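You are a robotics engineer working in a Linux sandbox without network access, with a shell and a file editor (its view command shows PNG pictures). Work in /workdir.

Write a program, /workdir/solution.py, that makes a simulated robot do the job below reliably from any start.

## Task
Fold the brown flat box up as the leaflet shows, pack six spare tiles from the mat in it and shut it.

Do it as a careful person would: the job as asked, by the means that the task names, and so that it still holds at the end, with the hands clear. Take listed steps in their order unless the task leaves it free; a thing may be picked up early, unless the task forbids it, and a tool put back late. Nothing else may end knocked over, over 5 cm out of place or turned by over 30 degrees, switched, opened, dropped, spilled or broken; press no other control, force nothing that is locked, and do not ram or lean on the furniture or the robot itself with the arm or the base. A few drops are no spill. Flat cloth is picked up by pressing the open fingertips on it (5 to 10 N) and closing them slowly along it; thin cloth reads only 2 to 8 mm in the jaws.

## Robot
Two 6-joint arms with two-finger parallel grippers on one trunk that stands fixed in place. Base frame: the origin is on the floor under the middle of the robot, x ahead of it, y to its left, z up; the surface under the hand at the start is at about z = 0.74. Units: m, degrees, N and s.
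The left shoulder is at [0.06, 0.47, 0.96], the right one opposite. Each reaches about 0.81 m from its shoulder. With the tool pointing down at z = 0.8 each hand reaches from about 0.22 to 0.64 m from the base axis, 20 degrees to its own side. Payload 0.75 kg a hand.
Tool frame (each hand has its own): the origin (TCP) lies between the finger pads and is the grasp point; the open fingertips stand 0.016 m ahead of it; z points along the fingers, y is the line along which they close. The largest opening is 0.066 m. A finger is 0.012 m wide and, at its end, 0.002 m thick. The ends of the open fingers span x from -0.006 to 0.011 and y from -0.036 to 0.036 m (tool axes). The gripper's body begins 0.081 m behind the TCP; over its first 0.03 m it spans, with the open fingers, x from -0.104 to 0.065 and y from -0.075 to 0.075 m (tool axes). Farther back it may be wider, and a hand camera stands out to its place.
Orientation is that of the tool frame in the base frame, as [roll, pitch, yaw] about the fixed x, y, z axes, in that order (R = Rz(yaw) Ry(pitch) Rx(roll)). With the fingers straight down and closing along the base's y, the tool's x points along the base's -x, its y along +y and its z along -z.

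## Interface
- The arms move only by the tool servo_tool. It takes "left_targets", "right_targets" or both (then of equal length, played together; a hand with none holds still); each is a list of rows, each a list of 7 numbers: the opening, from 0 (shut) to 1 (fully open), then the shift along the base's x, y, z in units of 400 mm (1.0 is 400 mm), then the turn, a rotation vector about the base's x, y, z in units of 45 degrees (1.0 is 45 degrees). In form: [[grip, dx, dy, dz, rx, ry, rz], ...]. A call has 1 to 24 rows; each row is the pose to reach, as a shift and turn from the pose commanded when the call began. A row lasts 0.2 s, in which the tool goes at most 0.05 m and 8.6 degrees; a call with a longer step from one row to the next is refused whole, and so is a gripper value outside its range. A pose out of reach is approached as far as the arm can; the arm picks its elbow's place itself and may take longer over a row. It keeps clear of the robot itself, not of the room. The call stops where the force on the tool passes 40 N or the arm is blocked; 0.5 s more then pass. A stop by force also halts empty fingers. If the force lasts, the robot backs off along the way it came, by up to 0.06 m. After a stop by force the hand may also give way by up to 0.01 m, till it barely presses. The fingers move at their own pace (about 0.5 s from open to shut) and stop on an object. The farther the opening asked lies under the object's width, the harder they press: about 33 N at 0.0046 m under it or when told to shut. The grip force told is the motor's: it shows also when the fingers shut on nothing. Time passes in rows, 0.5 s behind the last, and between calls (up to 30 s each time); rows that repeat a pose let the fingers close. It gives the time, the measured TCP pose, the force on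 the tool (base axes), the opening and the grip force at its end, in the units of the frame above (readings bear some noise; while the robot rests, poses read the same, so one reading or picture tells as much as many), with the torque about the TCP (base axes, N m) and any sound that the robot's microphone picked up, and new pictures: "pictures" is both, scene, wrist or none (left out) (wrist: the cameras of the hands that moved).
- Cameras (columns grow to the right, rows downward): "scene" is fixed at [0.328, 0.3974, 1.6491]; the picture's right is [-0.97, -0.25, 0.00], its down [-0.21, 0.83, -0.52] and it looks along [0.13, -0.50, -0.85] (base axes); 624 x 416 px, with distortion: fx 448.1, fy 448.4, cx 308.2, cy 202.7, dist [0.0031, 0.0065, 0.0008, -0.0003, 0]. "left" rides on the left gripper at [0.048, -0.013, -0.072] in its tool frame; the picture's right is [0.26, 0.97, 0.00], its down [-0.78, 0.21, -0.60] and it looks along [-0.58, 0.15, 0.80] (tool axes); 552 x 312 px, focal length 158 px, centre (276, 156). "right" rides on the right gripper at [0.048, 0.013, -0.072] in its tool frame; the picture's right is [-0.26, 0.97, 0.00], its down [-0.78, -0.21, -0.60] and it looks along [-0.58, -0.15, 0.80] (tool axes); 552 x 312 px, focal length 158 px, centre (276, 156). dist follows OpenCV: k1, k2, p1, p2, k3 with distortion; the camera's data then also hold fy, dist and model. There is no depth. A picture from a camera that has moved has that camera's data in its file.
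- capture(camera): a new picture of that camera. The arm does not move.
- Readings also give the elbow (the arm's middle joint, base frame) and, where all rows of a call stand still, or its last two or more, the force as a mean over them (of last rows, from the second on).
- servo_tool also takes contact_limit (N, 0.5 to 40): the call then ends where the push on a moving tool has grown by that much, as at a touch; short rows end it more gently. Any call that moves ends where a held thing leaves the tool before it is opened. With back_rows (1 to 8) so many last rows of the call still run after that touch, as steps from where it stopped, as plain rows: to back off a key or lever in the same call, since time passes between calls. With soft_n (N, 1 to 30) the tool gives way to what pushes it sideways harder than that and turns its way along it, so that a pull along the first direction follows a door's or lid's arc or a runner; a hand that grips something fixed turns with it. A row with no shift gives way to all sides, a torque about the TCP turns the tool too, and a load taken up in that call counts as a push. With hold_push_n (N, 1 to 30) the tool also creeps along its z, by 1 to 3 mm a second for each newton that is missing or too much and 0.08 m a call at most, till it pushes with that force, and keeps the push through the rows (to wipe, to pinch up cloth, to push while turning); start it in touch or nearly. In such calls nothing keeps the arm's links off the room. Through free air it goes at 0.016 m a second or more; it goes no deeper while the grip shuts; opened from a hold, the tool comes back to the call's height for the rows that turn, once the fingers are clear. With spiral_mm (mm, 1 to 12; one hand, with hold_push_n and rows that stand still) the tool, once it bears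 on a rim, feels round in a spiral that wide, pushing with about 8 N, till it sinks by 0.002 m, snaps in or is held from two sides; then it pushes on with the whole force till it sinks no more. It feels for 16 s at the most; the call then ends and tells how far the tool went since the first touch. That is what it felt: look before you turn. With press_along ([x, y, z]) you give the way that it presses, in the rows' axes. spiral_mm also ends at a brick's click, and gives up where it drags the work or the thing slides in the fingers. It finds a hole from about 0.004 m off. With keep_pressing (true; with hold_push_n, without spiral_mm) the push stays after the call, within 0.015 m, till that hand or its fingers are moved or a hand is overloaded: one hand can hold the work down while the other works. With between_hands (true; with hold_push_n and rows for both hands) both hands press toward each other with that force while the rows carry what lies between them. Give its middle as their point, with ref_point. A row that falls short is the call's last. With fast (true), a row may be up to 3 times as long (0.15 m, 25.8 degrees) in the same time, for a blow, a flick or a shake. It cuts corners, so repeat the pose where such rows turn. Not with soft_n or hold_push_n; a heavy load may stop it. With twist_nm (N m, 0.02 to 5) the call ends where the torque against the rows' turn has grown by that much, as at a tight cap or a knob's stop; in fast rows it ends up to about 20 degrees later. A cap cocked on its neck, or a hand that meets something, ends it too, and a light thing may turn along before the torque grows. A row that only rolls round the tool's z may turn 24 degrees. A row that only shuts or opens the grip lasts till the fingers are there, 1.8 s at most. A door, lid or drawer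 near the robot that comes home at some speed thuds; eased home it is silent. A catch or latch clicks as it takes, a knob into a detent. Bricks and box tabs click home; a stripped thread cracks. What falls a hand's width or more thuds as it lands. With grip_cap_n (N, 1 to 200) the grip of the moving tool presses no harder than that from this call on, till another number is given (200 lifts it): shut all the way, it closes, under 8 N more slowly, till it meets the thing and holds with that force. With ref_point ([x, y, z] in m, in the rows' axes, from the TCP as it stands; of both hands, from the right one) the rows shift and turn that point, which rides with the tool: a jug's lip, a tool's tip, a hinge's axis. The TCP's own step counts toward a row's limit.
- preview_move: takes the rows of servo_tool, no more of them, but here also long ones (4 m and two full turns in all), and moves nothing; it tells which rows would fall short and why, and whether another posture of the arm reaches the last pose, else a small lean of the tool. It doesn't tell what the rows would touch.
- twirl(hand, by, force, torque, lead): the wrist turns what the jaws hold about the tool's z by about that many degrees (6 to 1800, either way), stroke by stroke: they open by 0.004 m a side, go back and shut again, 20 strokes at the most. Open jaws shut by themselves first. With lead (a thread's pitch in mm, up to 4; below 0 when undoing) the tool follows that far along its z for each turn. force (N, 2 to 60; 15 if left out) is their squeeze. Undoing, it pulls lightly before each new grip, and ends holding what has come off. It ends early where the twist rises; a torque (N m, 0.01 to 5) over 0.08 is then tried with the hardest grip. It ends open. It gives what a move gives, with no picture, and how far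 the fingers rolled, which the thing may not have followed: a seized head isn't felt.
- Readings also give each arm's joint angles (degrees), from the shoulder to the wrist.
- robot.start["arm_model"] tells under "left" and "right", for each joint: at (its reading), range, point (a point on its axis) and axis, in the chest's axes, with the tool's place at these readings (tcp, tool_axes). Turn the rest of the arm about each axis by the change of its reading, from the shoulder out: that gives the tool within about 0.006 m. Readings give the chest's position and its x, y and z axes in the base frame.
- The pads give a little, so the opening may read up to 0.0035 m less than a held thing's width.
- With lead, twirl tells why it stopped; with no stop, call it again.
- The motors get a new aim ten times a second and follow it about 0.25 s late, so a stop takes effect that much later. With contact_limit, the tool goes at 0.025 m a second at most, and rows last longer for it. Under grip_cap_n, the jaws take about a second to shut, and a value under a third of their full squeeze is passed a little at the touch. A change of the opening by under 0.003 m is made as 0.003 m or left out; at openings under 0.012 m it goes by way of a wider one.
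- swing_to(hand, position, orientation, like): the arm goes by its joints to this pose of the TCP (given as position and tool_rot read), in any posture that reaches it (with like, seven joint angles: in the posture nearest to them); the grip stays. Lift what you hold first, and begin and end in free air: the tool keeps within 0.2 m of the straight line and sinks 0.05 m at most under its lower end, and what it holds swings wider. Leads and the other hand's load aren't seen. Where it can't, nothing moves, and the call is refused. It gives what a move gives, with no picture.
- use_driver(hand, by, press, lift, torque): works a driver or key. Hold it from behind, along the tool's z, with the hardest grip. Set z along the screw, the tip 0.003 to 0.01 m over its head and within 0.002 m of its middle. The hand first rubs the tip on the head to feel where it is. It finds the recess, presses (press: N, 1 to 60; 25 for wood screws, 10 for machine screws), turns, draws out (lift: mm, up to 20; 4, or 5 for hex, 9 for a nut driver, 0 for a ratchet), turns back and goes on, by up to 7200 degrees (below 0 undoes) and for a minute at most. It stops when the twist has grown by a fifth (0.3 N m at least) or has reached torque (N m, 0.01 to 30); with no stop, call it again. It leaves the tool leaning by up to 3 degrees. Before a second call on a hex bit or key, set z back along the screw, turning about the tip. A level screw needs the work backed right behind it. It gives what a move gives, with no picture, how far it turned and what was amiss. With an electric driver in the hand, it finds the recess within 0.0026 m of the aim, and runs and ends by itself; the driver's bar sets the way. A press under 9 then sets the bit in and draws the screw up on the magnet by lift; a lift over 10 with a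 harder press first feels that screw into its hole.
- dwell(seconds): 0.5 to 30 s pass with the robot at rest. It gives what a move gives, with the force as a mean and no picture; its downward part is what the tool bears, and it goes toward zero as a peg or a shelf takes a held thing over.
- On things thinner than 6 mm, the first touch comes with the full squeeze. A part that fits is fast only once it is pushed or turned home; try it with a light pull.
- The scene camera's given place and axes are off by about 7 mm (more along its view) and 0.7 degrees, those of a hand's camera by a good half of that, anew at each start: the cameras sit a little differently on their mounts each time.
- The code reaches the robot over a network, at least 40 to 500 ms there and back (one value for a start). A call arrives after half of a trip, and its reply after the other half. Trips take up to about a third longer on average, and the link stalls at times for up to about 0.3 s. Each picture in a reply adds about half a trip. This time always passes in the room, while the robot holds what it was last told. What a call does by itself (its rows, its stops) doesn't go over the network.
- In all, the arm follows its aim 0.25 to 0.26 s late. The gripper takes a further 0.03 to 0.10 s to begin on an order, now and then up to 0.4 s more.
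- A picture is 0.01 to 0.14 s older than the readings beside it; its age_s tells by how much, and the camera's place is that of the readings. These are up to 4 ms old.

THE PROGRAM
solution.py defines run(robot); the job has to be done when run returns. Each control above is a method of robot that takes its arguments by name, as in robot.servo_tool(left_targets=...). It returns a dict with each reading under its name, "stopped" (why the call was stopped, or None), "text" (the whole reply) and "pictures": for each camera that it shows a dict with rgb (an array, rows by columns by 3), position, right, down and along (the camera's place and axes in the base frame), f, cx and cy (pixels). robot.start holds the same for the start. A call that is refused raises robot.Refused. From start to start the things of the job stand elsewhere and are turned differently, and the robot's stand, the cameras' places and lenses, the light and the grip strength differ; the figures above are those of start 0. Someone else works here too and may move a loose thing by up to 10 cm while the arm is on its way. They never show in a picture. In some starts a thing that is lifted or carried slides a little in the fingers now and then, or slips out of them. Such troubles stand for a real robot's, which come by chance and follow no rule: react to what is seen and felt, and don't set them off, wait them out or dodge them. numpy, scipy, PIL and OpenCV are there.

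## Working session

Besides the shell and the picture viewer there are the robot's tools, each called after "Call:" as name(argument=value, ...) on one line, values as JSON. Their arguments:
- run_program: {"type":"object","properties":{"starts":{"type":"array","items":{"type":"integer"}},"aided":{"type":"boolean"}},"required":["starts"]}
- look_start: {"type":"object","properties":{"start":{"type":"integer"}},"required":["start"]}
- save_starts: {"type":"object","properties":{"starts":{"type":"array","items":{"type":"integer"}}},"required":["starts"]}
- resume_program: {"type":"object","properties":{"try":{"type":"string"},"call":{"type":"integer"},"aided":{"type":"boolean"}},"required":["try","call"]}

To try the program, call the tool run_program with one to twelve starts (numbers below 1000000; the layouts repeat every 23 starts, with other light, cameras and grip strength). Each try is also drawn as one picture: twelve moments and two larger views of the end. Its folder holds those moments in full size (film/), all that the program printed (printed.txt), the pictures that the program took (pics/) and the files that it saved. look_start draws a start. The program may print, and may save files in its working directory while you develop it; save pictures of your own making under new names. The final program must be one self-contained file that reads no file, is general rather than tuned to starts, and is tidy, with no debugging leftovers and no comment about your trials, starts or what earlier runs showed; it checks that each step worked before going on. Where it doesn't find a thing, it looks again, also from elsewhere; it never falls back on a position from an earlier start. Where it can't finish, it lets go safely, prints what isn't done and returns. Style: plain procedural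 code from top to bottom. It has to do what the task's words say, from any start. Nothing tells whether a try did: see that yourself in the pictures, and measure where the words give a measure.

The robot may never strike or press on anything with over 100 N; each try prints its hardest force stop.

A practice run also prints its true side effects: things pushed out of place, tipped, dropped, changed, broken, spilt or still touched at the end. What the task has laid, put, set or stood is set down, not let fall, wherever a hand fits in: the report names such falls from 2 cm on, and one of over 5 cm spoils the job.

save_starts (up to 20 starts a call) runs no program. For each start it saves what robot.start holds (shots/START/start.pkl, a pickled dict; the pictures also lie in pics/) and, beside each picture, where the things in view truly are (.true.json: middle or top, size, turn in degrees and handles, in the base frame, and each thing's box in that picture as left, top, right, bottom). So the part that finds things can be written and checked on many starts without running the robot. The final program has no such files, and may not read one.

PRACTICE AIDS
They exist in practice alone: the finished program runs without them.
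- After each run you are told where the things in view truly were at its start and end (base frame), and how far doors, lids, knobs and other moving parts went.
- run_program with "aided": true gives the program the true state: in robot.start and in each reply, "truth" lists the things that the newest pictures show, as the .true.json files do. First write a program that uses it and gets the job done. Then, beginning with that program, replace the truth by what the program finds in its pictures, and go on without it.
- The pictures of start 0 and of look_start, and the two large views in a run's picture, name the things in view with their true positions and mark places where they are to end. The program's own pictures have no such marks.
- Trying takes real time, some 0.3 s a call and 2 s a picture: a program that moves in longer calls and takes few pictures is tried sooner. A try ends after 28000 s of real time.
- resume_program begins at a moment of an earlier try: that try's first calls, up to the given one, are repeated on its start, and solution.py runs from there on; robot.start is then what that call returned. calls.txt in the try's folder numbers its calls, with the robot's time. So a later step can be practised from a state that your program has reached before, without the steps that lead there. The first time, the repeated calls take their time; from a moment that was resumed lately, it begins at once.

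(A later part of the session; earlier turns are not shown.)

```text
truly, at the start (base frame, m): brown flat box middle [0.47, -0.132, 0.741], turned 179.0 degrees; spare tile middle [0.404, 0.101, 0.757], turned -165.0 degrees; brown flat box inside top [0.47, -0.134, 0.743], turned 179.0 degrees; spare tile middle [0.375, 0.18, 0.757], turned -153.0 degrees; spare tile middle [0.424, 0.289, 0.757], turned -156.0 degrees; spare tile middle [0.453, 0.21, 0.757], turned -158.0 degrees; spare tile middle [0.483, 0.13, 0.757], turned -163.0 degrees; spare tile middle [0.345, 0.26, 0.757], turned -166.0 degrees; brown flat box right front ear middle [0.348, -0.033, 0.741], turned to -0.0 degrees (shut 90.0, open 0.0); mat middle [0.414, 0.195, 0.744], turned -160.0 degrees; brown flat box right side middle [0.347, -0.131, 0.741], turned to 0.0 degrees (shut 90.0, open 0.0); brown flat box front wall middle [0.471, -0.037, 0.741], turned to -0.0 degrees (shut 90.0, open 0.0); brown flat box wall top middle [0.472, -0.012, 0.741], turned to -0.0 degrees (shut 90.0, open 0.0); brown flat box inner wall middle [0.472, 0.013, 0.741], turned to 0.0 degrees (shut 90.0, open 0.0); brown flat box right back ear middle [0.346, -0.226, 0.741], turned to 0.0 degrees (shut 90.0, open 0.0); brown flat box back wall middle [0.469, -0.228, 0.741], turned to -0.0 degrees (shut 90.0, open 0.0)
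truly, at the end (base frame, m): brown flat box middle [0.394, -0.191, 0.741], turned -85.0 degrees; spare tile middle [0.434, -0.25, 0.752], turned -178.0 degrees; brown flat box inside top [0.395, -0.191, 0.743], turned -85.0 degrees; spare tile middle [0.423, -0.132, 0.752], turned -177.0 degrees; spare tile middle [0.431, -0.188, 0.752], turned 96.0 degrees; spare tile middle [0.375, -0.251, 0.752], turned -85.0 degrees; spare tile middle [0.371, -0.198, 0.752], turned -85.0 degrees; spare tile middle [0.362, -0.135, 0.752], turned -83.0 degrees; brown flat box right side middle [0.402, -0.292, 0.763], turned to 89.7 degrees (shut 90.0, open 0.0); brown flat box wall top middle [0.323, -0.197, 0.784], turned to 94.9 degrees (shut 90.0, open 0.0); brown flat box right lid wing middle [0.498, -0.295, 0.828], turned to 19.7 degrees (shut 90.0, open 0.0); mat middle [0.414, 0.195, 0.744], turned -160.0 degrees; brown flat box front wall middle [0.32, -0.197, 0.763], turned to 89.3 degrees (shut 90.0, open 0.0); brown flat box inner wall middle [0.327, -0.196, 0.763], turned to 84.1 degrees (shut 90.0, open 0.0); brown flat box lid flap middle [0.465, -0.185, 0.896], turned to 72.4 degrees (shut 90.0, open 0.0); brown flat box right back ear middle [0.47, -0.262, 0.763], turned to 89.9 degrees (shut 90.0, open 0.0)
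truly, parts that move: brown flat box right front ear turns from 90 (shut) to 0 (open) degrees: -0 at the start, -16.8 to 159.6 on the way, 89.5 at the end; brown flat box right side turns from 90 (shut) to 0 (open) degrees: 0 at the start, 0 to 142.3 on the way, 89.7 at the end; brown flat box front wall turns from 90 (shut) to 0 (open) degrees: -0 at the start, -5.9 to 89.9 on the way, 89.3 at the end; brown flat box wall top turns from 90 (shut) to 0 (open) degrees: -0 at the start, -0.2 to 114.7 on the way, 94.9 at the end; brown flat box inner wall turns from 90 (shut) to 0 (open) degrees: 0 at the start, -5.2 to 107.9 on the way, 84.1 at the end; brown flat box right back ear turns from 90 (shut) to 0 (open) degrees: 0 at the start, -16.7 to 159.4 on the way, 89.9 at the end; brown flat box back wall turns from 90 (shut) to 0 (open) degrees: -0 at the start, -0.4 to 90.6 on the way, 22.4 at the end; brown flat box right lid wing turns from 90 (shut) to 0 (open) degrees: 0 at the start, -2.3 to 139 on the way, 19.7 at the end

start 517: the program ran to its end; ended at 1813 s after 1157 calls; force stops 0; side effects: none; picture: runs/105_start517/film.png
truly, at the start (base frame, m): brown flat box middle [0.465, -0.266, 0.741], turned -123.0 degrees; spare tile middle [0.468, 0.177, 0.757], turned -39.0 degrees; brown flat box inside top [0.466, -0.267, 0.743], turned -123.0 degrees; spare tile middle [0.421, 0.107, 0.757], turned -27.0 degrees; spare tile middle [0.374, 0.036, 0.757], turned -40.0 degrees; spare tile middle [0.304, 0.083, 0.757], turned -30.0 degrees; spare tile middle [0.399, 0.224, 0.757], turned -37.0 degrees; spare tile middle [0.351, 0.153, 0.757], turned -32.0 degrees; mat middle [0.386, 0.13, 0.744], turned -34.0 degrees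; brown flat box inner wall middle [0.343, -0.188, 0.741], turned to 0.0 degrees (shut 90.0, open 0.0); brown flat box wall top middle [0.363, -0.201, 0.741], turned to -0.0 degrees (shut 90.0, open 0.0); brown flat box front wall middle [0.384, -0.215, 0.741], turned to -0.0 degrees (shut 90.0, open 0.0); brown flat box left front ear middle [0.449, -0.11, 0.741], turned to -0.0 degrees (shut 90.0, open 0.0); brown flat box right front ear middle [0.316, -0.317, 0.741], turned to -0.0 degrees (shut 90.0, open 0.0); brown flat box left side middle [0.531, -0.163, 0.741], turned to 0.0 degrees (shut 90.0, open 0.0); brown flat box right side middle [0.398, -0.37, 0.741], turned to 0.0 degrees (shut 90.0, open 0.0)
truly, at the end (base frame, m): brown flat box inside top [0.349, -0.164, 0.743], turned -135.0 degrees; brown flat box right back ear middle [0.343, -0.268, 0.763], turned to 89.4 degrees (shut 90.0, open 0.0); brown flat box right lid wing middle [0.282, -0.235, 0.765], turned to 87.5 degrees (shut 90.0, open 0.0); brown flat box right side middle [0.276, -0.235, 0.763], turned to 89.6 degrees (shut 90.0, open 0.0); brown flat box back wall middle [0.401, -0.216, 0.763], turned to 88.0 degrees (shut 90.0, open 0.0); mat middle [0.386, 0.13, 0.744], turned -34.0 degrees; brown flat box lid middle [0.352, -0.168, 0.781], turned to 94.7 degrees (shut 90.0, open 0.0); brown flat box wall top middle [0.298, -0.113, 0.784], turned to 93.7 degrees (shut 90.0, open 0.0); brown flat box lid flap middle [0.304, -0.118, 0.761], turned to 85.0 degrees (shut 90.0, open 0.0); brown flat box inner wall middle [0.301, -0.115, 0.763], turned to 85.3 degrees (shut 90.0, open 0.0); brown flat box front wall middle [0.296, -0.11, 0.763], turned to 89.3 degrees (shut 90.0, open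 0.0); brown flat box left side middle [0.42, -0.092, 0.763], turned to 89.6 degrees (shut 90.0, open 0.0)
truly, parts that move: brown flat box inner wall turns from 90 (shut) to 0 (open) degrees: 0 at the start, -5.1 to 104.9 on the way, 85.3 at the end; brown flat box wall top turns from 90 (shut) to 0 (open) degrees: -0 at the start, -0.1 to 112.6 on the way, 93.7 at the end; brown flat box front wall turns from 90 (shut) to 0 (open) degrees: -0 at the start, -1.8 to 89.7 on the way, 89.3 at the end; brown flat box left front ear turns from 90 (shut) to 0 (open) degrees: -0 at the start, -8.7 to 155.8 on the way, 89.5 at the end; brown flat box right front ear turns from 90 (shut) to 0 (open) degrees: -0 at the start, -17 to 157.6 on the way, 89.5 at the end; brown flat box left side turns from 90 (shut) to 0 (open) degrees: 0 at the start, 0 to 138.9 on the way, 89.6 at the end; brown flat box right side turns from 90 (shut) to 0 (open) degrees: 0 at the start, 0 to 142.3 on the way, 89.6 at the end; brown flat box right back ear turns from 90 (shut) to 0 (open) degrees: 0 at the start, -17 to 157.7 on the way, 89.4 at the end

start 518: the program ran to its end; ended at 1768 s after 1148 calls; force stops 0; side effects: none; picture: runs/105_start518/film.png
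truly, at the start (base frame, m): brown flat box middle [0.406, -0.203, 0.741], turned -130.0 degrees; spare tile middle [0.325, 0.159, 0.757], turned -80.0 degrees; brown flat box inside top [0.408, -0.204, 0.743], turned -130.0 degrees; spare tile middle [0.494, 0.175, 0.757], turned -87.0 degrees; spare tile middle [0.333, 0.075, 0.757], turned -90.0 degrees; spare tile middle [0.418, 0.083, 0.757], turned -77.0 degrees; spare tile middle [0.41, 0.167, 0.757], turned -82.0 degrees; spare tile middle [0.502, 0.092, 0.757], turned -89.0 degrees; brown flat box front wall middle [0.333, -0.141, 0.741], turned to -0.0 degrees (shut 90.0, open 0.0); brown flat box wall top middle [0.314, -0.125, 0.741], turned to -0.0 degrees (shut 90.0, open 0.0); brown flat box inner wall middle [0.295, -0.11, 0.741], turned to 0.0 degrees (shut 90.0, open 0.0); brown flat box right side middle [0.327, -0.297, 0.741], turned to 0.0 degrees (shut 90.0, open 0.0); brown flat box left side middle [0.485, -0.109, 0.741], turned to 0.0 degrees (shut 90.0, open 0.0); brown flat box back wall middle [0.48, -0.265, 0.741], turned to -0.0 degrees (shut 90.0, open 0.0); brown flat box right front ear middle [0.252, -0.234, 0.741], turned to -0.0 degrees (shut 90.0, open 0.0); brown flat box left front ear middle [0.41, -0.046, 0.741], turned to -0.0 degrees (shut 90.0, open 0.0)
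truly, at the end (base frame, m): brown flat box inside top [0.35, -0.161, 0.743], turned -138.0 degrees; brown flat box right lid wing middle [0.278, -0.228, 0.765], turned to 87.5 degrees (shut 90.0, open 0.0); brown flat box right side middle [0.273, -0.227, 0.763], turned to 89.5 degrees (shut 90.0, open 0.0); brown flat box back wall middle [0.398, -0.215, 0.763], turned to 89.0 degrees (shut 90.0, open 0.0); mat middle [0.414, 0.125, 0.744], turned -84.0 degrees; brown flat box lid middle [0.353, -0.164, 0.781], turned to 93.8 degrees (shut 90.0, open 0.0); brown flat box wall top middle [0.302, -0.107, 0.784], turned to 93.1 degrees (shut 90.0, open 0.0); brown flat box lid flap middle [0.307, -0.113, 0.761], turned to 86.1 degrees (shut 90.0, open 0.0); brown flat box inner wall middle [0.304, -0.11, 0.763], turned to 86.0 degrees (shut 90.0, open 0.0); brown flat box front wall middle [0.299, -0.104, 0.763], turned to 89.3 degrees (shut 90.0, open 0.0); brown flat box left lid wing middle [0.424, -0.098, 0.765], turned to 87.5 degrees (shut 90.0, open 0.0); brown flat box left side middle [0.425, -0.092, 0.763], turned to 90.0 degrees (shut 90.0, open 0.0)
truly, parts that move: brown flat box front wall turns from 90 (shut) to 0 (open) degrees: -0 at the start, -1.3 to 92 on the way, 89.3 at the end; brown flat box wall top turns from 90 (shut) to 0 (open) degrees: -0 at the start, -0.2 to 107.6 on the way, 93.1 at the end; brown flat box inner wall turns from 90 (shut) to 0 (open) degrees: 0 at the start, -5.3 to 107.8 on the way, 86 at the end; brown flat box right side turns from 90 (shut) to 0 (open) degrees: 0 at the start, 0 to 142.1 on the way, 89.5 at the end; brown flat box left side turns from 90 (shut) to 0 (open) degrees: 0 at the start, 0 to 139.2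 on the way, 90 at the end; brown flat box back wall turns from 90 (shut) to 0 (open) degrees: -0 at the start, -0.3 to 90.6 on the way, 89 at the end; brown flat box right front ear turns from 90 (shut) to 0 (open) degrees: -0 at the start, -16.6 to 160.2 on the way, 89.5 at the end; brown flat box left front ear turns from 90 (shut) to 0 (open) degrees: -0 at the start, -8.5 to 155.3 on the way, 89.5 at the end

start 519: the program ran to its end; ended at 1679 s after 1071 calls; force stops 0; side effects: none; picture: runs/105_start519/film.png
truly, at the start (base frame, m): brown flat box middle [0.328, -0.102, 0.741], turned -62.0 degrees; spare tile middle [0.367, 0.269, 0.757], turned 7.0 degrees; brown flat box inside top [0.33, -0.101, 0.743], turned -62.0 degrees; spare tile middle [0.283, 0.269, 0.757], turned 2.0 degrees; spare tile middle [0.366, 0.184, 0.757], turned -6.0 degrees; spare tile middle [0.283, 0.354, 0.757], turned -3.0 degrees; spare tile middle [0.282, 0.184, 0.757], turned 4.0 degrees; spare tile middle [0.367, 0.354, 0.757], turned -5.0 degrees; brown flat box back wall middle [0.413, -0.057, 0.741], turned to -0.0 degrees (shut 90.0, open 0.0); brown flat box left back ear middle [0.354, 0.051, 0.741], turned to 0.0 degrees (shut 90.0, open 0.0); brown flat box left side middle [0.27, 0.007, 0.741], turned to 0.0 degrees (shut 90.0, open 0.0); brown flat box lid middle [0.493, -0.015, 0.741], turned to 0.0 degrees (shut 90.0, open 0.0); brown flat box left lid wing middle [0.442, 0.086, 0.741], turned to 0.0 degrees (shut 90.0, open 0.0); brown flat box front wall middle [0.243, -0.147, 0.741], turned to -0.0 degrees (shut 90.0, open 0.0); brown flat box right back ear middle [0.47, -0.166, 0.741], turned to 0.0 degrees (shut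 90.0, open 0.0); brown flat box wall top middle [0.221, -0.159, 0.741], turned to -0.0 degrees (shut 90.0, open 0.0)
truly, at the end (base frame, m): brown flat box inside top [0.349, -0.164, 0.743], turned -138.0 degrees; brown flat box right lid wing middle [0.277, -0.231, 0.765], turned to 87.4 degrees (shut 90.0, open 0.0); brown flat box right side middle [0.272, -0.231, 0.763], turned to 89.4 degrees (shut 90.0, open 0.0); mat middle [0.325, 0.269, 0.744], turned 0.0 degrees; brown flat box back wall middle [0.397, -0.217, 0.763], turned to 89.9 degrees (shut 90.0, open 0.0); brown flat box lid middle [0.351, -0.166, 0.781], turned to 92.8 degrees (shut 90.0, open 0.0); brown flat box wall top middle [0.299, -0.11, 0.784], turned to 91.2 degrees (shut 90.0, open 0.0); brown flat box lid flap middle [0.304, -0.116, 0.761], turned to 87.3 degrees (shut 90.0, open 0.0); brown flat box inner wall middle [0.302, -0.113, 0.763], turned to 87.8 degrees (shut 90.0, open 0.0); brown flat box front wall middle [0.297, -0.108, 0.763], turned to 89.3 degrees (shut 90.0, open 0.0); orange work t-shirt middle [0.512, -0.669, 0.784], its own corners (two of the hem, then the upper outer ends) [[0.52, -0.762, 0.743], [0.494, -0.658, 0.742], [0.641, -0.749, 0.752], [0.453, -0.737, 0.741]], the middle of its top edge [0.544, -0.558, 0.745], 12% lying open; brown flat box left side middle [0.422, -0.094, 0.763], turned to 89.4 degrees (shut 90.0, open 0.0)
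truly, parts that move: brown flat box back wall turns from 90 (shut) to 0 (open) degrees: -0 at the start, -0.6 to 90.6 on the way, 89.9 at the end; brown flat box left back ear turns from 90 (shut) to 0 (open) degrees: 0 at the start, -14.6 to 156.1 on the way, 89.5 at the end; brown flat box left side turns from 90 (shut) to 0 (open) degrees: 0 at the start, 0 to 141.5 on the way, 89.4 at the end; brown flat box lid turns from 90 (shut) to 0 (open) degrees: 0 at the start, 0 to 92.8 on the way, 92.8 at the end; brown flat box left lid wing turns from 90 (shut) to 0 (open) degrees: 0 at the start, 0 to 112.4 on the way, 87.4 at the end; brown flat box front wall turns from 90 (shut) to 0 (open) degrees: -0 at the start, -1.6 to 91.8 on the way, 89.3 at the end; brown flat box right back ear turns from 90 (shut) to 0 (open) degrees: 0 at the start, -13.5 to 157.7 on the way, 89.5 at the end; brown flat box wall top turns from 90 (shut) to 0 (open) degrees: -0 at the start, -0.1 to 108.9 on the way, 91.2 at the end

start 520: the program ran to its end; ended at 1911 s after 1056 calls; force stops 0; side effects: none; picture: runs/105_start520/film.png
truly, at the start (base frame, m): brown flat box middle [0.416, -0.17, 0.741], turned -175.0 degrees; spare tile middle [0.389, 0.31, 0.757], turned 162.0 degrees; brown flat box inside top [0.416, -0.172, 0.743], turned -175.0 degrees; spare tile middle [0.434, 0.125, 0.757], turned 165.0 degrees; spare tile middle [0.352, 0.144, 0.757], turned 163.0 degrees; spare tile middle [0.453, 0.208, 0.757], turned 170.0 degrees; spare tile middle [0.371, 0.227, 0.757], turned 175.0 degrees; spare tile middle [0.471, 0.291, 0.757], turned 172.0 degrees; mat middle [0.412, 0.217, 0.744], turned 168.0 degrees; brown flat box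 right front ear middle [0.285, -0.084, 0.741], turned to -0.0 degrees (shut 90.0, open 0.0); brown flat box inner wall middle [0.403, -0.026, 0.741], turned to 0.0 degrees (shut 90.0, open 0.0); brown flat box wall top middle [0.405, -0.05, 0.741], turned to -0.0 degrees (shut 90.0, open 0.0); brown flat box front wall middle [0.407, -0.075, 0.741], turned to -0.0 degrees (shut 90.0, open 0.0); brown flat box right side middle [0.293, -0.181, 0.741], turned to 0.0 degrees (shut 90.0, open 0.0); brown flat box right back ear middle [0.302, -0.276, 0.741], turned to 0.0 degrees (shut 90.0, open 0.0); brown flat box left front ear middle [0.53, -0.062, 0.741], turned to -0.0 degrees (shut 90.0, open 0.0)
truly, at the end (base frame, m): brown flat box inside top [0.344, -0.16, 0.743], turned -142.0 degrees; brown flat box right lid wing middle [0.268, -0.221, 0.765], turned to 87.5 degrees (shut 90.0, open 0.0); brown flat box right side middle [0.263, -0.221, 0.763], turned to 89.7 degrees (shut 90.0, open 0.0); mat middle [0.412, 0.217, 0.744], turned 168.0 degrees; brown flat box back wall middle [0.388, -0.218, 0.763], turned to 89.7 degrees (shut 90.0, open 0.0); brown flat box lid middle [0.346, -0.163, 0.781], turned to 93.1 degrees (shut 90.0, open 0.0); brown flat box wall top middle [0.3, -0.103, 0.784], turned to 94.9 degrees (shut 90.0, open 0.0); brown flat box lid flap middle [0.304, -0.109, 0.761], turned to 87.0 degrees (shut 90.0, open 0.0); brown flat box inner wall middle [0.302, -0.106, 0.763], turned to 84.1 degrees (shut 90.0, open 0.0); brown flat box front wall middle [0.297, -0.1, 0.763], turned to 89.4 degrees (shut 90.0, open 0.0); brown flat box left side middle [0.423, -0.097, 0.763], turned to 89.7 degrees (shut 90.0, open 0.0)
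truly, parts that move: brown flat box right front ear turns from 90 (shut) to 0 (open) degrees: -0 at the start, -19.2 to 158.5 on the way, 89.5 at the end; brown flat box inner wall turns from 90 (shut) to 0 (open) degrees: 0 at the start, -5.3 to 108.9 on the way, 84.1 at the end; brown flat box wall top turns from 90 (shut) to 0 (open) degrees: -0 at the start, -0.2 to 111.6 on the way, 94.9 at the end; brown flat box front wall turns from 90 (shut) to 0 (open) degrees: -0 at the start, -1.4 to 91.9 on the way, 89.4 at the end; brown flat box right side turns from 90 (shut) to 0 (open) degrees: 0 at the start, 0 to 143 on the way, 89.7 at the end; brown flat box right back ear turns from 90 (shut) to 0 (open) degrees: 0 at the start, -19.1 to 157.9 on the way, 89.5 at the end; brown flat box left front ear turns from 90 (shut) to 0 (open) degrees: -0 at the start, -11.6 to 154.5 on the way, 89.5 at the end; brown flat box back wall turns from 90 (shut) to 0 (open) degrees: -0 at the start, -0.5 to 90.6 on the way, 89.7 at the end

start 521: the program ran to its end; ended at 1927 s after 1008 calls; force stops 0; side effects: none; picture: runs/105_start521/film.png
truly, at the start (base frame, m): brown flat box middle [0.339, -0.096, 0.741], turned -116.0 degrees; spare tile middle [0.462, 0.202, 0.757], turned 177.0 degrees; brown flat box inside top [0.34, -0.097, 0.743], turned -116.0 degrees; spare tile middle [0.371, 0.125, 0.757], turned 170.0 degrees; spare tile middle [0.469, 0.287, 0.757], turned 179.0 degrees; spare tile middle [0.454, 0.117, 0.757], turned 172.0 degrees; spare tile middle [0.386, 0.294, 0.757], turned 169.0 degrees; spare tile middle [0.378, 0.21, 0.757], turned -178.0 degrees; brown flat box front wall middle [0.253, -0.054, 0.741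], turned to -0.0 degrees (shut 90.0, open 0.0); brown flat box wall top middle [0.23, -0.043, 0.741], turned to -0.0 degrees (shut 90.0, open 0.0); brown flat box inner wall middle [0.209, -0.032, 0.741], turned to -0.0 degrees (shut 90.0, open 0.0); brown flat box left front ear middle [0.305, 0.058, 0.741], turned to -0.0 degrees (shut 90.0, open 0.0); mat middle [0.42, 0.206, 0.744], turned 175.0 degrees; brown flat box left side middle [0.393, 0.015, 0.741], turned to 0.0 degrees (shut 90.0, open 0.0); brown flat box right front ear middle [0.197, -0.163, 0.741], turned to -0.0 degrees (shut 90.0, open 0.0); brown flat box back wall middle [0.425, -0.138, 0.741], turned to -0.0 degrees (shut 90.0, open 0.0)
truly, at the end (base frame, m): brown flat box inside top [0.345, -0.172, 0.743], turned -139.0 degrees; brown flat box right lid wing middle [0.272, -0.238, 0.765], turned to 87.5 degrees (shut 90.0, open 0.0); brown flat box right side middle [0.267, -0.238, 0.763], turned to 89.4 degrees (shut 90.0, open 0.0); mat middle [0.42, 0.206, 0.744], turned 175.0 degrees; brown flat box back wall middle [0.393, -0.227, 0.763], turned to 89.9 degrees (shut 90.0, open 0.0); brown flat box lid middle [0.347, -0.175, 0.781], turned to 92.8 degrees (shut 90.0, open 0.0); brown flat box wall top middle [0.297, -0.118, 0.784], turned to 91.5 degrees (shut 90.0, open 0.0); brown flat box lid flap middle [0.302, -0.123, 0.761], turned to 87.3 degrees (shut 90.0, open 0.0); brown flat box inner wall middle [0.3, -0.12, 0.763], turned to 87.5 degrees (shut 90.0, open 0.0); brown flat box front wall middle [0.295, -0.115, 0.763], turned to 89.3 degrees (shut 90.0, open 0.0); brown flat box left side middle [0.421, -0.104, 0.763], turned to 89.4 degrees (shut 90.0, open 0.0); orange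 work t-shirt middle [0.562, -0.719, 0.784], its own corners (two of the hem, then the upper outer ends) [[0.57, -0.812, 0.743], [0.544, -0.708, 0.742], [0.691, -0.799, 0.752], [0.503, -0.787, 0.741]], the middle of its top edge [0.594, -0.608, 0.745], 12% lying open
truly, parts that move: brown flat box front wall turns from 90 (shut) to 0 (open) degrees: -0 at the start, -1.5 to 91.2 on the way, 89.3 at the end; brown flat box wall top turns from 90 (shut) to 0 (open) degrees: -0 at the start, -0.1 to 105.1 on the way, 91.5 at the end; brown flat box inner wall turns from 90 (shut) to 0 (open) degrees: -0 at the start, -4.7 to 105.3 on the way, 87.5 at the end; brown flat box left front ear turns from 90 (shut) to 0 (open) degrees: -0 at the start, -10.7 to 156.6 on the way, 89.2 at the end; brown flat box left side turns from 90 (shut) to 0 (open) degrees: 0 at the start, 0 to 140 on the way, 89.4 at the end; brown flat box right front ear turns from 90 (shut) to 0 (open) degrees: -0 at the start, -21.1 to 157.6 on the way, 89.5 at the end; brown flat box back wall turns from 90 (shut) to 0 (open) degrees: -0 at the start, -0.2 to 90.6 on the way, 89.9 at the end; brown flat box right back ear turns from 90 (shut) to 0 (open) degrees: 0 at the start, -21.1 to 157.8 on the way, 89.5 at the end
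```

```bash
cd /workdir && cp final_v4.py solution.py; for s in 510 511 512 513 514 515 516 517 518 519 520 521; do echo == $s; grep -E 'SABO.*\(|MISHAP|FAILED|felt|STOPPED' runs/105_start$s/log.txt | cut -c1-200 | head -30; done
```

```text
== 510
SABOTAGE (50, -22, 26)
MISHAP 884 sabotage
979 t1596 felt F [0 0 2] gap 0.0/26 tip [56 40 27]  box[-2 -8]-1 t0
985 t1604 felt F [1 0 1] gap 0.0/25 tip [-51  41  25]  box[-2 -8]-1 t0
991 t1612 felt F [-1  0  1] gap 0.0/26 tip [ 0 42 26]  box[-2 -8]-1 t0
997 t1620 felt F [ 9  1 28] gap 0.0/26 tip [ 51 -19  40]  box[-2 -8]-1 t0
1005 t1630 felt F [0 0 2] gap 0.0/26 tip [  0 -18  27]  box[-2 -8]-1 t0
MISHAP 1012 a move was cut short: stopped in row 2 (right hand): the force on the tool passed its limit at 43 N (the readings are from after the stop); the commanded pose is now the measured one
MISHAP 1028 a move was cut short: stopped in row 2 (right hand): the force on the tool passed its limit at 46 N (the readings are from after the stop); the commanded pose is now the measured one
== 511
SABOTAGE (48, 30, 40)
MISHAP 747 sabotage
MISHAP 836 a move was cut short: stopped in row 7 (right hand): the held thing left the tool; the commanded pose is now the measured one
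MISHAP 999 a move was cut short: stopped in row 4 (right hand): the force on the tool passed its limit at 54 N (the readings are from after the stop); the commanded pose is now the measured one
MISHAP 1037 the box was lost from sight
1099 t1900 felt F [ 3 -3 23] gap 0.0/2 tip [48 39 39]  box[ 3 -5]+0 t0
1103 t1907 felt F [-1  0  2] gap 0.0/2 tip [-55  40  28]  box[ 3 -5]+0 t0
1109 t1916 felt F [-1  1  1] gap 0.0/3 tip [ 0 42 27]  box[ 3 -5]+0 t0
1114 t1923 felt F [-1  0  1] gap 0.0/2 tip [ 56 -18  26]  box[ 3 -5]+0 t0
1119 t1930 felt F [-1  0  2] gap 0.0/2 tip [  1 -18  27]  box[ 3 -5]+0 t0
MISHAP 1155 the back wall would not rise
MISHAP 1423 the box was lost from sight
== 512
SABOTAGE (12, -14, 60)
MISHAP 898 sabotage
957 t1524 felt F [-1  0  2] gap 0.0/4 tip [53 40 28]  box[  0 -11]+0 t0
961 t1530 felt F [ 1 -1  1] gap 0.0/3 tip [-52  39  26]  box[  0 -11]+0 t0
969 t1540 felt F [1 0 1] gap 0.0/3 tip [-1 42 27]  box[  0 -11]+0 t0
973 t1546 felt F [-1  0  2] gap 0.0/2 tip [ 57 -19  27]  box[  0 -11]+0 t0
977 t1552 felt F [ 5  2 24] gap 0.0/4 tip [ -4 -18  40]  box[  0 -11]+0 t0
== 513
SABOTAGE (28, -22, 60)
MISHAP 949 sabotage
== 514
   STOPPED 521
SABOTAGE (30, 12, 60)
MISHAP 850 sabotage
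== 515
MISHAP 986 sabotage 2
== 516
   STOPPED 89
MISHAP 1104 sabotage 2
MISHAP 1128 a move was cut short: stopped in row 6 (right hand): the force on the tool passed its limit at 43 N (the readings are from after the stop); the commanded pose is now the measured one
MISHAP 1223 a move was cut short: stopped in row 20 (right hand): the force on the tool passed its limit at 61 N (the readings are from after the stop); the commanded pose is now the measured one
MISHAP 1254 the left hand cannot reach the work
MISHAP 1338 a wing of the lid rests on its side
MISHAP 1433 a move was cut short: stopped in row 19 (right hand): the force on the tool passed its limit at 55 N (the readings are from after the stop); the commanded pose is now the measured one
MISHAP 1525 a move was cut short: stopped in row 20 (right hand): the force on the tool passed its limit at 46 N (the readings are from after the stop); the commanded pose is now the measured one
== 517
MISHAP 866 a move was cut short: stopped in row 7 (right hand): the held thing left the tool; the commanded pose is now the measured one
MISHAP 1016 sabotage 3
== 518
MISHAP 752 a move was cut short: stopped in row 6 (right hand): the held thing left the tool; the commanded pose is now the measured one
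MISHAP 1014 sabotage 3
== 519
== 520
== 521
```

```bash
cd /workdir && sed -n '/STEP 12/,$p' runs/105_start511/log.txt | grep -v 'FIX' | cut -c1-300 | head -120
```

```text
MARK 662 STEP 12 packing the tiles t1138
671 t1156 moved F [ 1  0 -3] gap 61.8/0 tip [99 -1 71]  box[2 1]+0 t0
675  slot  0 seen [] true []
688 t1187 gripped F [0 0 3] gap 44.2/22 tip [-192 -410   11]  box[ 3 -3]+1 t0
   tile [315.  235.   -0.9   8. ]
693 t1196 lowered F [ 0 -2  2] gap 44.2/22 tip [ -74 -157    5]  box[ 3 -3]+1 t0
704 t1216 gripped F [-3 -1  6] gap 44.2/22 tip [ -73 -160    5]  box[ 3 -3]+1 t0
   tile [ 357.   -37.  -145.9    1.5]
SABOTAGE None
707 t1224 lowered F [1 2 7] gap 44.2/23 tip [54 41  8]  box[ 3 -3]+1 t0
714  slot  1 seen [(54, 38)] true [(53, 41, 12, 0)]
725 t1255 gripped F [-1 -2  4] gap 44.4/23 tip [-263 -363   12]  box[ 5 -4]+1 t0
   tile [400.  236.    5.5   8. ]
730 t1264 lowered F [ 0 -5  5] gap 44.4/22 tip [ -75 -158    4]  box[ 5 -4]+1 t0
744 t1287 gripped F [2 0 5] gap 44.2/22 tip [ -75 -160    8]  box[ 5 -4]+1 t0
   tile [ 358.   -38.  -147.3    1.5]
SABOTAGE (48, 30, 40)
MISHAP 747 sabotage
760  slot  1 seen [(55, 38)] true [(52, 42, 12, 0), (49, 27, 30, 0)]
776 t1340 gripped F [-1  1  9] gap 44.2/22 tip [-237 -478   13]  box[ 6 -4]+1 t0
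   tile [311.  318.   -2.5   8. ]
782 t1351 lowered F [ 0 -1  6] gap 44.2/22 tip [ -76 -156    4]  box[ 6 -4]+1 t0
795 t1374 gripped F [-1  0  4] gap 44.2/22 tip [ -74 -157    5]  box[ 6 -4]+1 t0
   tile [ 359.   -38.  -146.2    1.5]
800 t1383 lowered F [-1  0  0] gap 44.2/23 tip [-55  40   8]  box[ 6 -4]+1 t0
806  slot  2 seen [(-55, 35), (54, 27)] true [(53, 42, 12, 0), (50, 27, 30, 0), (-54, 39, 12, 0)]
820 t1416 gripped F [ 1 -2  4] gap 44.2/22 tip [-310 -434   12]  box[ 5 -5]+1 t0
   tile [397.  321.    9.7   8. ]
825 t1427 lowered F [-1 -1  6] gap 44.2/22 tip [ -75 -156    4]  box[ 5 -5]+1 t0
835 t1447 gripped F [0 0 6] gap 44.2/22 tip [ -72 -159    5]  box[ 5 -5]+1 t0
   tile [ 357.   -37.  -146.     1.5]
  call 836 stopped in row 7 (right hand): the held thing left the tool; the commanded pose is now the measured one
MISHAP 836 a move was cut short: stopped in row 7 (right hand): the held thing left the tool; the commanded pose is now the measured one
851  slot  2 seen [(-55, 36), (54, 28)] true [(53, 44, 12, 0), (50, 29, 30, 0), (-55, 42, 12, 0)]
868 t1499 gripped F [3 2 1] gap 44.2/22 tip [ -68 -163    6]  box[ 7 -6]+0 t0
   tile [350.  -35.   17.5   1.5]
873 t1509 lowered F [0 0 8] gap 44.2/22 tip [ 0 40  8]  box[ 7 -6]+0 t0
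879  slot  3 seen [(-54, 36), (0, 34), (56, 38)] true [(53, 43, 12, 0), (50, 28, 30, 0), (-54, 41, 12, 0), (-1, 39, 12, 0)]
893 t1542 gripped F [ 1 -3  5] gap 44.2/22 tip [-336 -315   12]  box[ 6 -6]+0 t0
   tile [485.  240.    6.6   8. ]
897 t1551 lowered F [ 0 -6  3] gap 44.2/24 tip [ -76 -156    4]  box[ 6 -6]+0 t0
906 t1570 gripped F [-1  0  7] gap 44.2/22 tip [ -73 -158    4]  box[ 6 -6]+0 t0
   tile [ 357.   -37.  -145.8    1.5]
911 t1579 lowered F [ 1 -1  5] gap 44.2/22 tip [ 57 -19   8]  box[ 6 -6]+0 t0
917  slot  4 seen [(59, -24), (-55, 36), (-1, 34), (52, 33)] true [(54, 61, 12, 0), (52, 31, 27, 66), (-54, 40, 12, 0), (-1, 39, 12, 0), (59, -19, 12, 0)]
935 t1617 gripped F [-1  1  6] gap 44.2/22 tip [-380 -387   13] bearR=72(83) box[ 4 -5]+0 t0
   tile [481.  324.   -3.2   8. ]
939 t1627 lowered F [ 0 -4  4] gap 44.2/22 tip [ -73 -154    5]  box[ 4 -5]+0 t0
950 t1647 gripped F [1 0 5] gap 44.2/23 tip [ -71 -158    5]  box[ 4 -5]+0 t0
   tile [ 356.   -37.  -146.     1.5]
955 t1657 lowered F [-1 -1  1] gap 44.2/23 tip [  0 -19   8]  box[ 4 -5]+0 t0
961  slot  5 seen [(59, -23), (1, -22), (-55, 37), (0, 37), (52, 34)] true [(54, 62, 12, 0), (52, 32, 27, 65), (-53, 40, 12, 0), (0, 41, 12, 0), (59, -18, 12, 0), (1, -17, 12, 0)]
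  call 999 stopped in row 4 (right hand): the force on the tool passed its limit at 54 N (the readings are from after the stop); the commanded pose is now the measured one
MISHAP 999 a move was cut short: stopped in row 4 (right hand): the force on the tool passed its limit at 54 N (the readings are from after the stop); the commanded pose is now the measured one
1018 t1760 moved F [ 1  1 -3] gap 61.8/0 tip [101   0  79] bearR=68(83) box[ 0 -1]+0 t0
1023  slot  5 seen [(1, -22), (-55, 37), (59, -26), (-2, 36), (52, 63), (48, 21)] true [(51, 65, 12, 0), (47, 27, 22, 30), (-52, 40, 12, 0), (-1, 40, 12, 0), (59, -22, 12, 0), (2, -18, 12, 0)]
1031 t1785 slid F [12  6 16] gap 0.0/3 tip [-52 -10  22]  box[ 40 111]+3 t0
   NOFIT 1036 (116, 0.12797484940734835)
   NOFIT 1037 (118, 0.16483570189517635)
MISHAP 1037 the box was lost from sight
1059 t1831 moved F [ 1 -1 -3] gap 62.0/0 tip [101   0  78]  box[ 1 -1]+0 t0
1062  slot  5 seen [(1, -24), (60, -28), (-55, 37), (-3, 37), (48, 60), (49, 18)] true [(48, 61, 12, 0), (48, 24, 23, 32), (-51, 39, 12, 0), (0, 40, 12, 0), (61, -24, 12, 0), (2, -19, 12, 0)]
1099 t1900 felt F [ 3 -3 23] gap 0.0/2 tip [48 39 39]  box[ 3 -5]+0 t0
1103 t1907 felt F [-1  0  2] gap 0.0/2 tip [-55  40  28]  box[ 3 -5]+0 t0
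1109 t1916 felt F [-1  1  1] gap 0.0/3 tip [ 0 42 27]  box[ 3 -5]+0 t0
1114 t1923 felt F [-1  0  1] gap 0.0/2 tip [ 56 -18  26]  box[ 3 -5]+0 t0
1119 t1930 felt F [-1  0  2] gap 0.0/2 tip [  1 -18  27]  box[ 3 -5]+0 t0
MARK 1120 STEP 13 shutting the lid t1932
1130 t1951 moved F [ 1  0 -2] gap 62.0/0 tip [101  -5  78]  box[ 1 -2]-1 t0
1141 t1974 held F [ 0 11 15] gap 2.2/33 tip [-100  -25   28] sideL=91(89) box[-4  2]-3 t0
1148 t1986 pinch F [-1  4  0] gap 2.2/14 tip [  1 264  19] tuck=66(72) box[-1 -2]+0 t0
1152 t1992 lifted F [  4   4 -11] gap 2.2/15 tip [  2 101 180] tuck=36(72) lid=75(0) inner=90(93) rim=90(87) box[-3 -3]-1 t4
1155 t1999 rest F [ 1  0 -3] gap 40.3/0 tip [  4 210 169] tuck=54(78) lid=33(4) box[ 0 -4]+1 t1
MISHAP 1155 the back wall would not rise
[(-1.2, 10, 0, 0.59), (22.0, 13, 16, 0.85), (17.9, 16, 12, 0.8), (-0.9, 43, 23, 0.56), (-1.8, 38, 32, 0.54), (-3.9, 63, 57, 0.53), (0.3, 91, 64, 0.6), (9.8, 90, 85, 0.8), (10.9, 90, 86, 0.8)]
1172 t2047 lid seen 13 16 F [-3 -1 -1] gap 66.0/0 tip [106 -80 129] bearR=71(83) back=0(13) box[ 3 -3]+0 t0
1182 t2070 held F [ 3 10 13] gap 2.2/33 tip [-103  -26   27] back=0(7) box[-1  5]-2 t0
1190 t2090 leaned F [-5  1  0] gap 66.0/0 tip [101  12 121] wingR=61(67) wingL=62(56) tuck=74(65) box[0 9]+3 t0
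1199 t2106 left off F [-2  0 -1] gap 66.0/0 tip [101   7 120] lid=114(31) box[-3 10]+4 t0
   miss {'left': array([-0.7, -0. ,  9.2]), 'right': array([-0.7, -0.5,  1.6])} {'left': array([0., 0., 0.]), 'right': array([0., 0., 0.])}
   miss {'left': array([-2.1, -0.1, -3.1]), 'right': array([ 0.3,  0.6, -1.8])} {'left': array([-0.7, -0. ,  9.2]), 'right': array([-0.7, -0.5,  1.6])}
   miss {'left': array([ 0.6, -0.3, -4.2]), 'right': array([-0. ,  0.2,  0.3])} {'left': array([-2.8, -0.2,  6. ]), 'right': array([-0.4,  0.2, -0.2])}
   miss {'left': array([0.9, 1.8, 0.7]), 'right': array([-0.8, -0.5,  1.7])} {'left': array([-2.1, -0.5,  1.8]), 'right': array([-0.4,  0.4,  0.1])}
1205 t2111 wings 54 55 F [-1  1  1] gap 0.0/26 tip [-112    4  116]  box[-3 10]+4 t0
   miss {'left': array([2.4, 1.3, 6.2]), 'right': array([-0.1, -0.2,  0.5])} {'left': array([-2.1, -0.5,  1.8]), 'right': array([-0.4,  0.4,  0.1])}
   miss {'left': array([-1.1, -0.1, -1.1]), 'right': array([ 0.5,  0.1, -0.1])} {'left': array([0.3, 0.8, 8. ]), 'right': array([-0.5,  0.2,  0.7])}
1209 t2114 wings 54 75 F [ 0  1 -2] gap 0.0/25 tip [-104    2  116]  box[-3 10]+4 t0
   miss {'left': array([-0.9, -1.2, -1.3]), 'right': array([0.4, 0.2, 0.3])} {'left': array([0.3, 0.8, 8. ]), 'right': array([-0.5,  0.2,  0.7])}
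1212 t2116 wings 54 92 F [-2  7 -2] gap 0.0/25 tip [-98   2 115]  box[-3 10]+4 t0
   miss {'left': array([-2. , -0.4, -1.3]), 'right': array([ 1. , -0.7,  0.4])} {'left': array([0.3, 0.8, 8. ]), 'right': array([-0.5,  0.2,  0.7])}
1215 t2118 wings 47 92 F [-2  7 -3] gap 0.0/25 tip [-96  -6 106]  box[-3 10]+4 t0
   miss {'left': array([-0.4, -0.3, -1.9]), 'right': array([ 0.6, -1.2,  0.3])} {'left': array([0.3, 0.8, 8. ]), 'right': array([-0.5,  0.2,  0.7])}
1218 t2120 wings 40 92 F [-1  7 -3] gap 0.0/26 tip [-98 -13  96]  box[-3 10]+4 t0
1221 t2122 e33 -0.3 F [-1  3  0] gap 0.0/25 tip [-99 -19  85]  box[-3 10]+4 t0
1225 t2126 e19 F [ 1 -5  1] gap 0.0/25 tip [-133  -21   90]  box[-3 10]+4 t0
1235 t2142 left on F [-2 -7  0] gap 31.0/0 tip [  0 -55  82] wingR=61(87) box[ 7 12]+1 t0
1242 t2151 backstop F [-4  6  2] gap 66.0/0 tip [ 0 80 32] back=-0(90) bearR=79(83) lid=42(75) box[ 9 19]+4 t0
   miss {'left': array([-0.3, -0.5, -0.6])} {'left': array([0., 0., 0.])}
1245 t2153 e20 F [-3 -8  0] gap 31.0/0 tip [  0 -47  79]  box[ 9 19]+4 t0
   miss {'left': array([-0.3, -1.2, -0.6])} {'left': array([0., 0., 0.])}
1248 t2155 e15 F [-1  1  2] gap 31.0/0 tip [  0 -47  69]  box[ 9 19]+4 t0
   miss {'left': array([ 0.7, -1.3, -0.8])} {'left': array([0., 0., 0.])}
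1251 t2156 e10 F [1 3 2] gap 31.0/0 tip [ -1 -49  60]  box[ 9 19]+4 t0
1254 t2159 shifted F [2 9 2] gap 45.1/0 tip [ -2 -65  60]  box[ 2 27]+4 t0
1257 t2163 pressed F [-3 -5 23] gap 44.7/0 tip [ -2 -63  59]  box[ 2 27]+4 t0
1261 t2167 released F [ 2  7 -2] gap 46.0/0 tip [  1 -95 104]  box[-6 38]+3 t0
1264 t2170 clear F [ 2  5 -2] gap 46.0/0 tip [  1 -96 104] tuck=55(60) lid=46(75) box[-6 38]+3 t0
[(0.0, 0, 0, 0.34), (0.0, 20, 0, 0.5), (0.0, 38, 0, 0.47), (0.0, 47, 20, 0.48), (0.0, 47, 42, 0.44), (0.0, 65, 50, 0.45), (0.0, 90, 62, 0.34), (8.5, 89, 87, 0.72), (5.8, 90, 90, 0.69)]
1269 t2179 lid seen 89 87 F [ 3  1 -1] gap 66.0/0 tip [114 -46 129]  box[0 0]+0 t0
[(-0.5, 11, 10, 0.61), (16.9, 17, 25, 0.81), (12.2, 22, 20, 0.76), (1.1, 37, 15, 0.59), (-1.7, 34, 47, 0.58), (0.0, 65, 50, 0.47), (4.9, 90, 68, 0.71), (11.4, 90, 85, 0.86), (11.4, 90, 87, 0.86)]
1275 t2199 lid seen 17 25 F [-4 -2  0] gap 66.0/0 tip [ 88 -73 130] back=0(17) wingR=61(60) box[ 1 -2]-1 t0
[(0.1, 12, 10, 0.61), (14.5, 19, 24, 0.78), (12.2, 23, 20, 0.76), (-1.9, 42, 31, 0.57), (-1.8, 39, 44, 0.58), (0.0, 65, 50, 0.48), (5.1, 90, 69, 0.71), (11.8, 90, 87, 0.86), (10.7, 90, 87, 0.83)]
1276 t2199 lid seen 19 24 F [-4 -2  0] gap 66.0/0 tip [ 88 -73 130]  box[ 0 -2]-1 t0
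1284 t2217 moved F [ 0  0 -3] gap 62.3/0 tip [99  2 79] lid=48(25) box[ 0 -2]+0 t0
1295 t2240 held F [ 4 12 15] gap 2.4/33 tip [-105  -29   27] bearR=71(83) wingR=61(53) box[-4 11]-3 t0
1306 t2267 leaned F [-4  2  0] gap 66.0/0 tip [107  14 121] wingR=61(62) tuck=81(67) box[-6  8]+0 t0
1315 t2283 left off F [-1  1  0] gap 66.0/0 tip [104   5 119] wingL=62(51) lid=110(44) box[-5 11]-1 t0
   miss {'left': array([1. , 1.3, 6.9]), 'right': array([0.6, 0.2, 0.3])} {'left': array([0., 0., 0.]), 'right': array([0., 0., 0.])}
   miss {'left': array([-1.2, -1.5, -1.3]), 'right': array([ 0. , -0.5,  1.1])} {'left': array([1. , 1.3, 6.9]), 'right': array([0.6, 0.2, 0.3])}
1319 t2287 wings 54 55 F [ 0 -1 -2] gap 0.0/24 tip [-110    7  118]  box[-5 11]-1 t0
```

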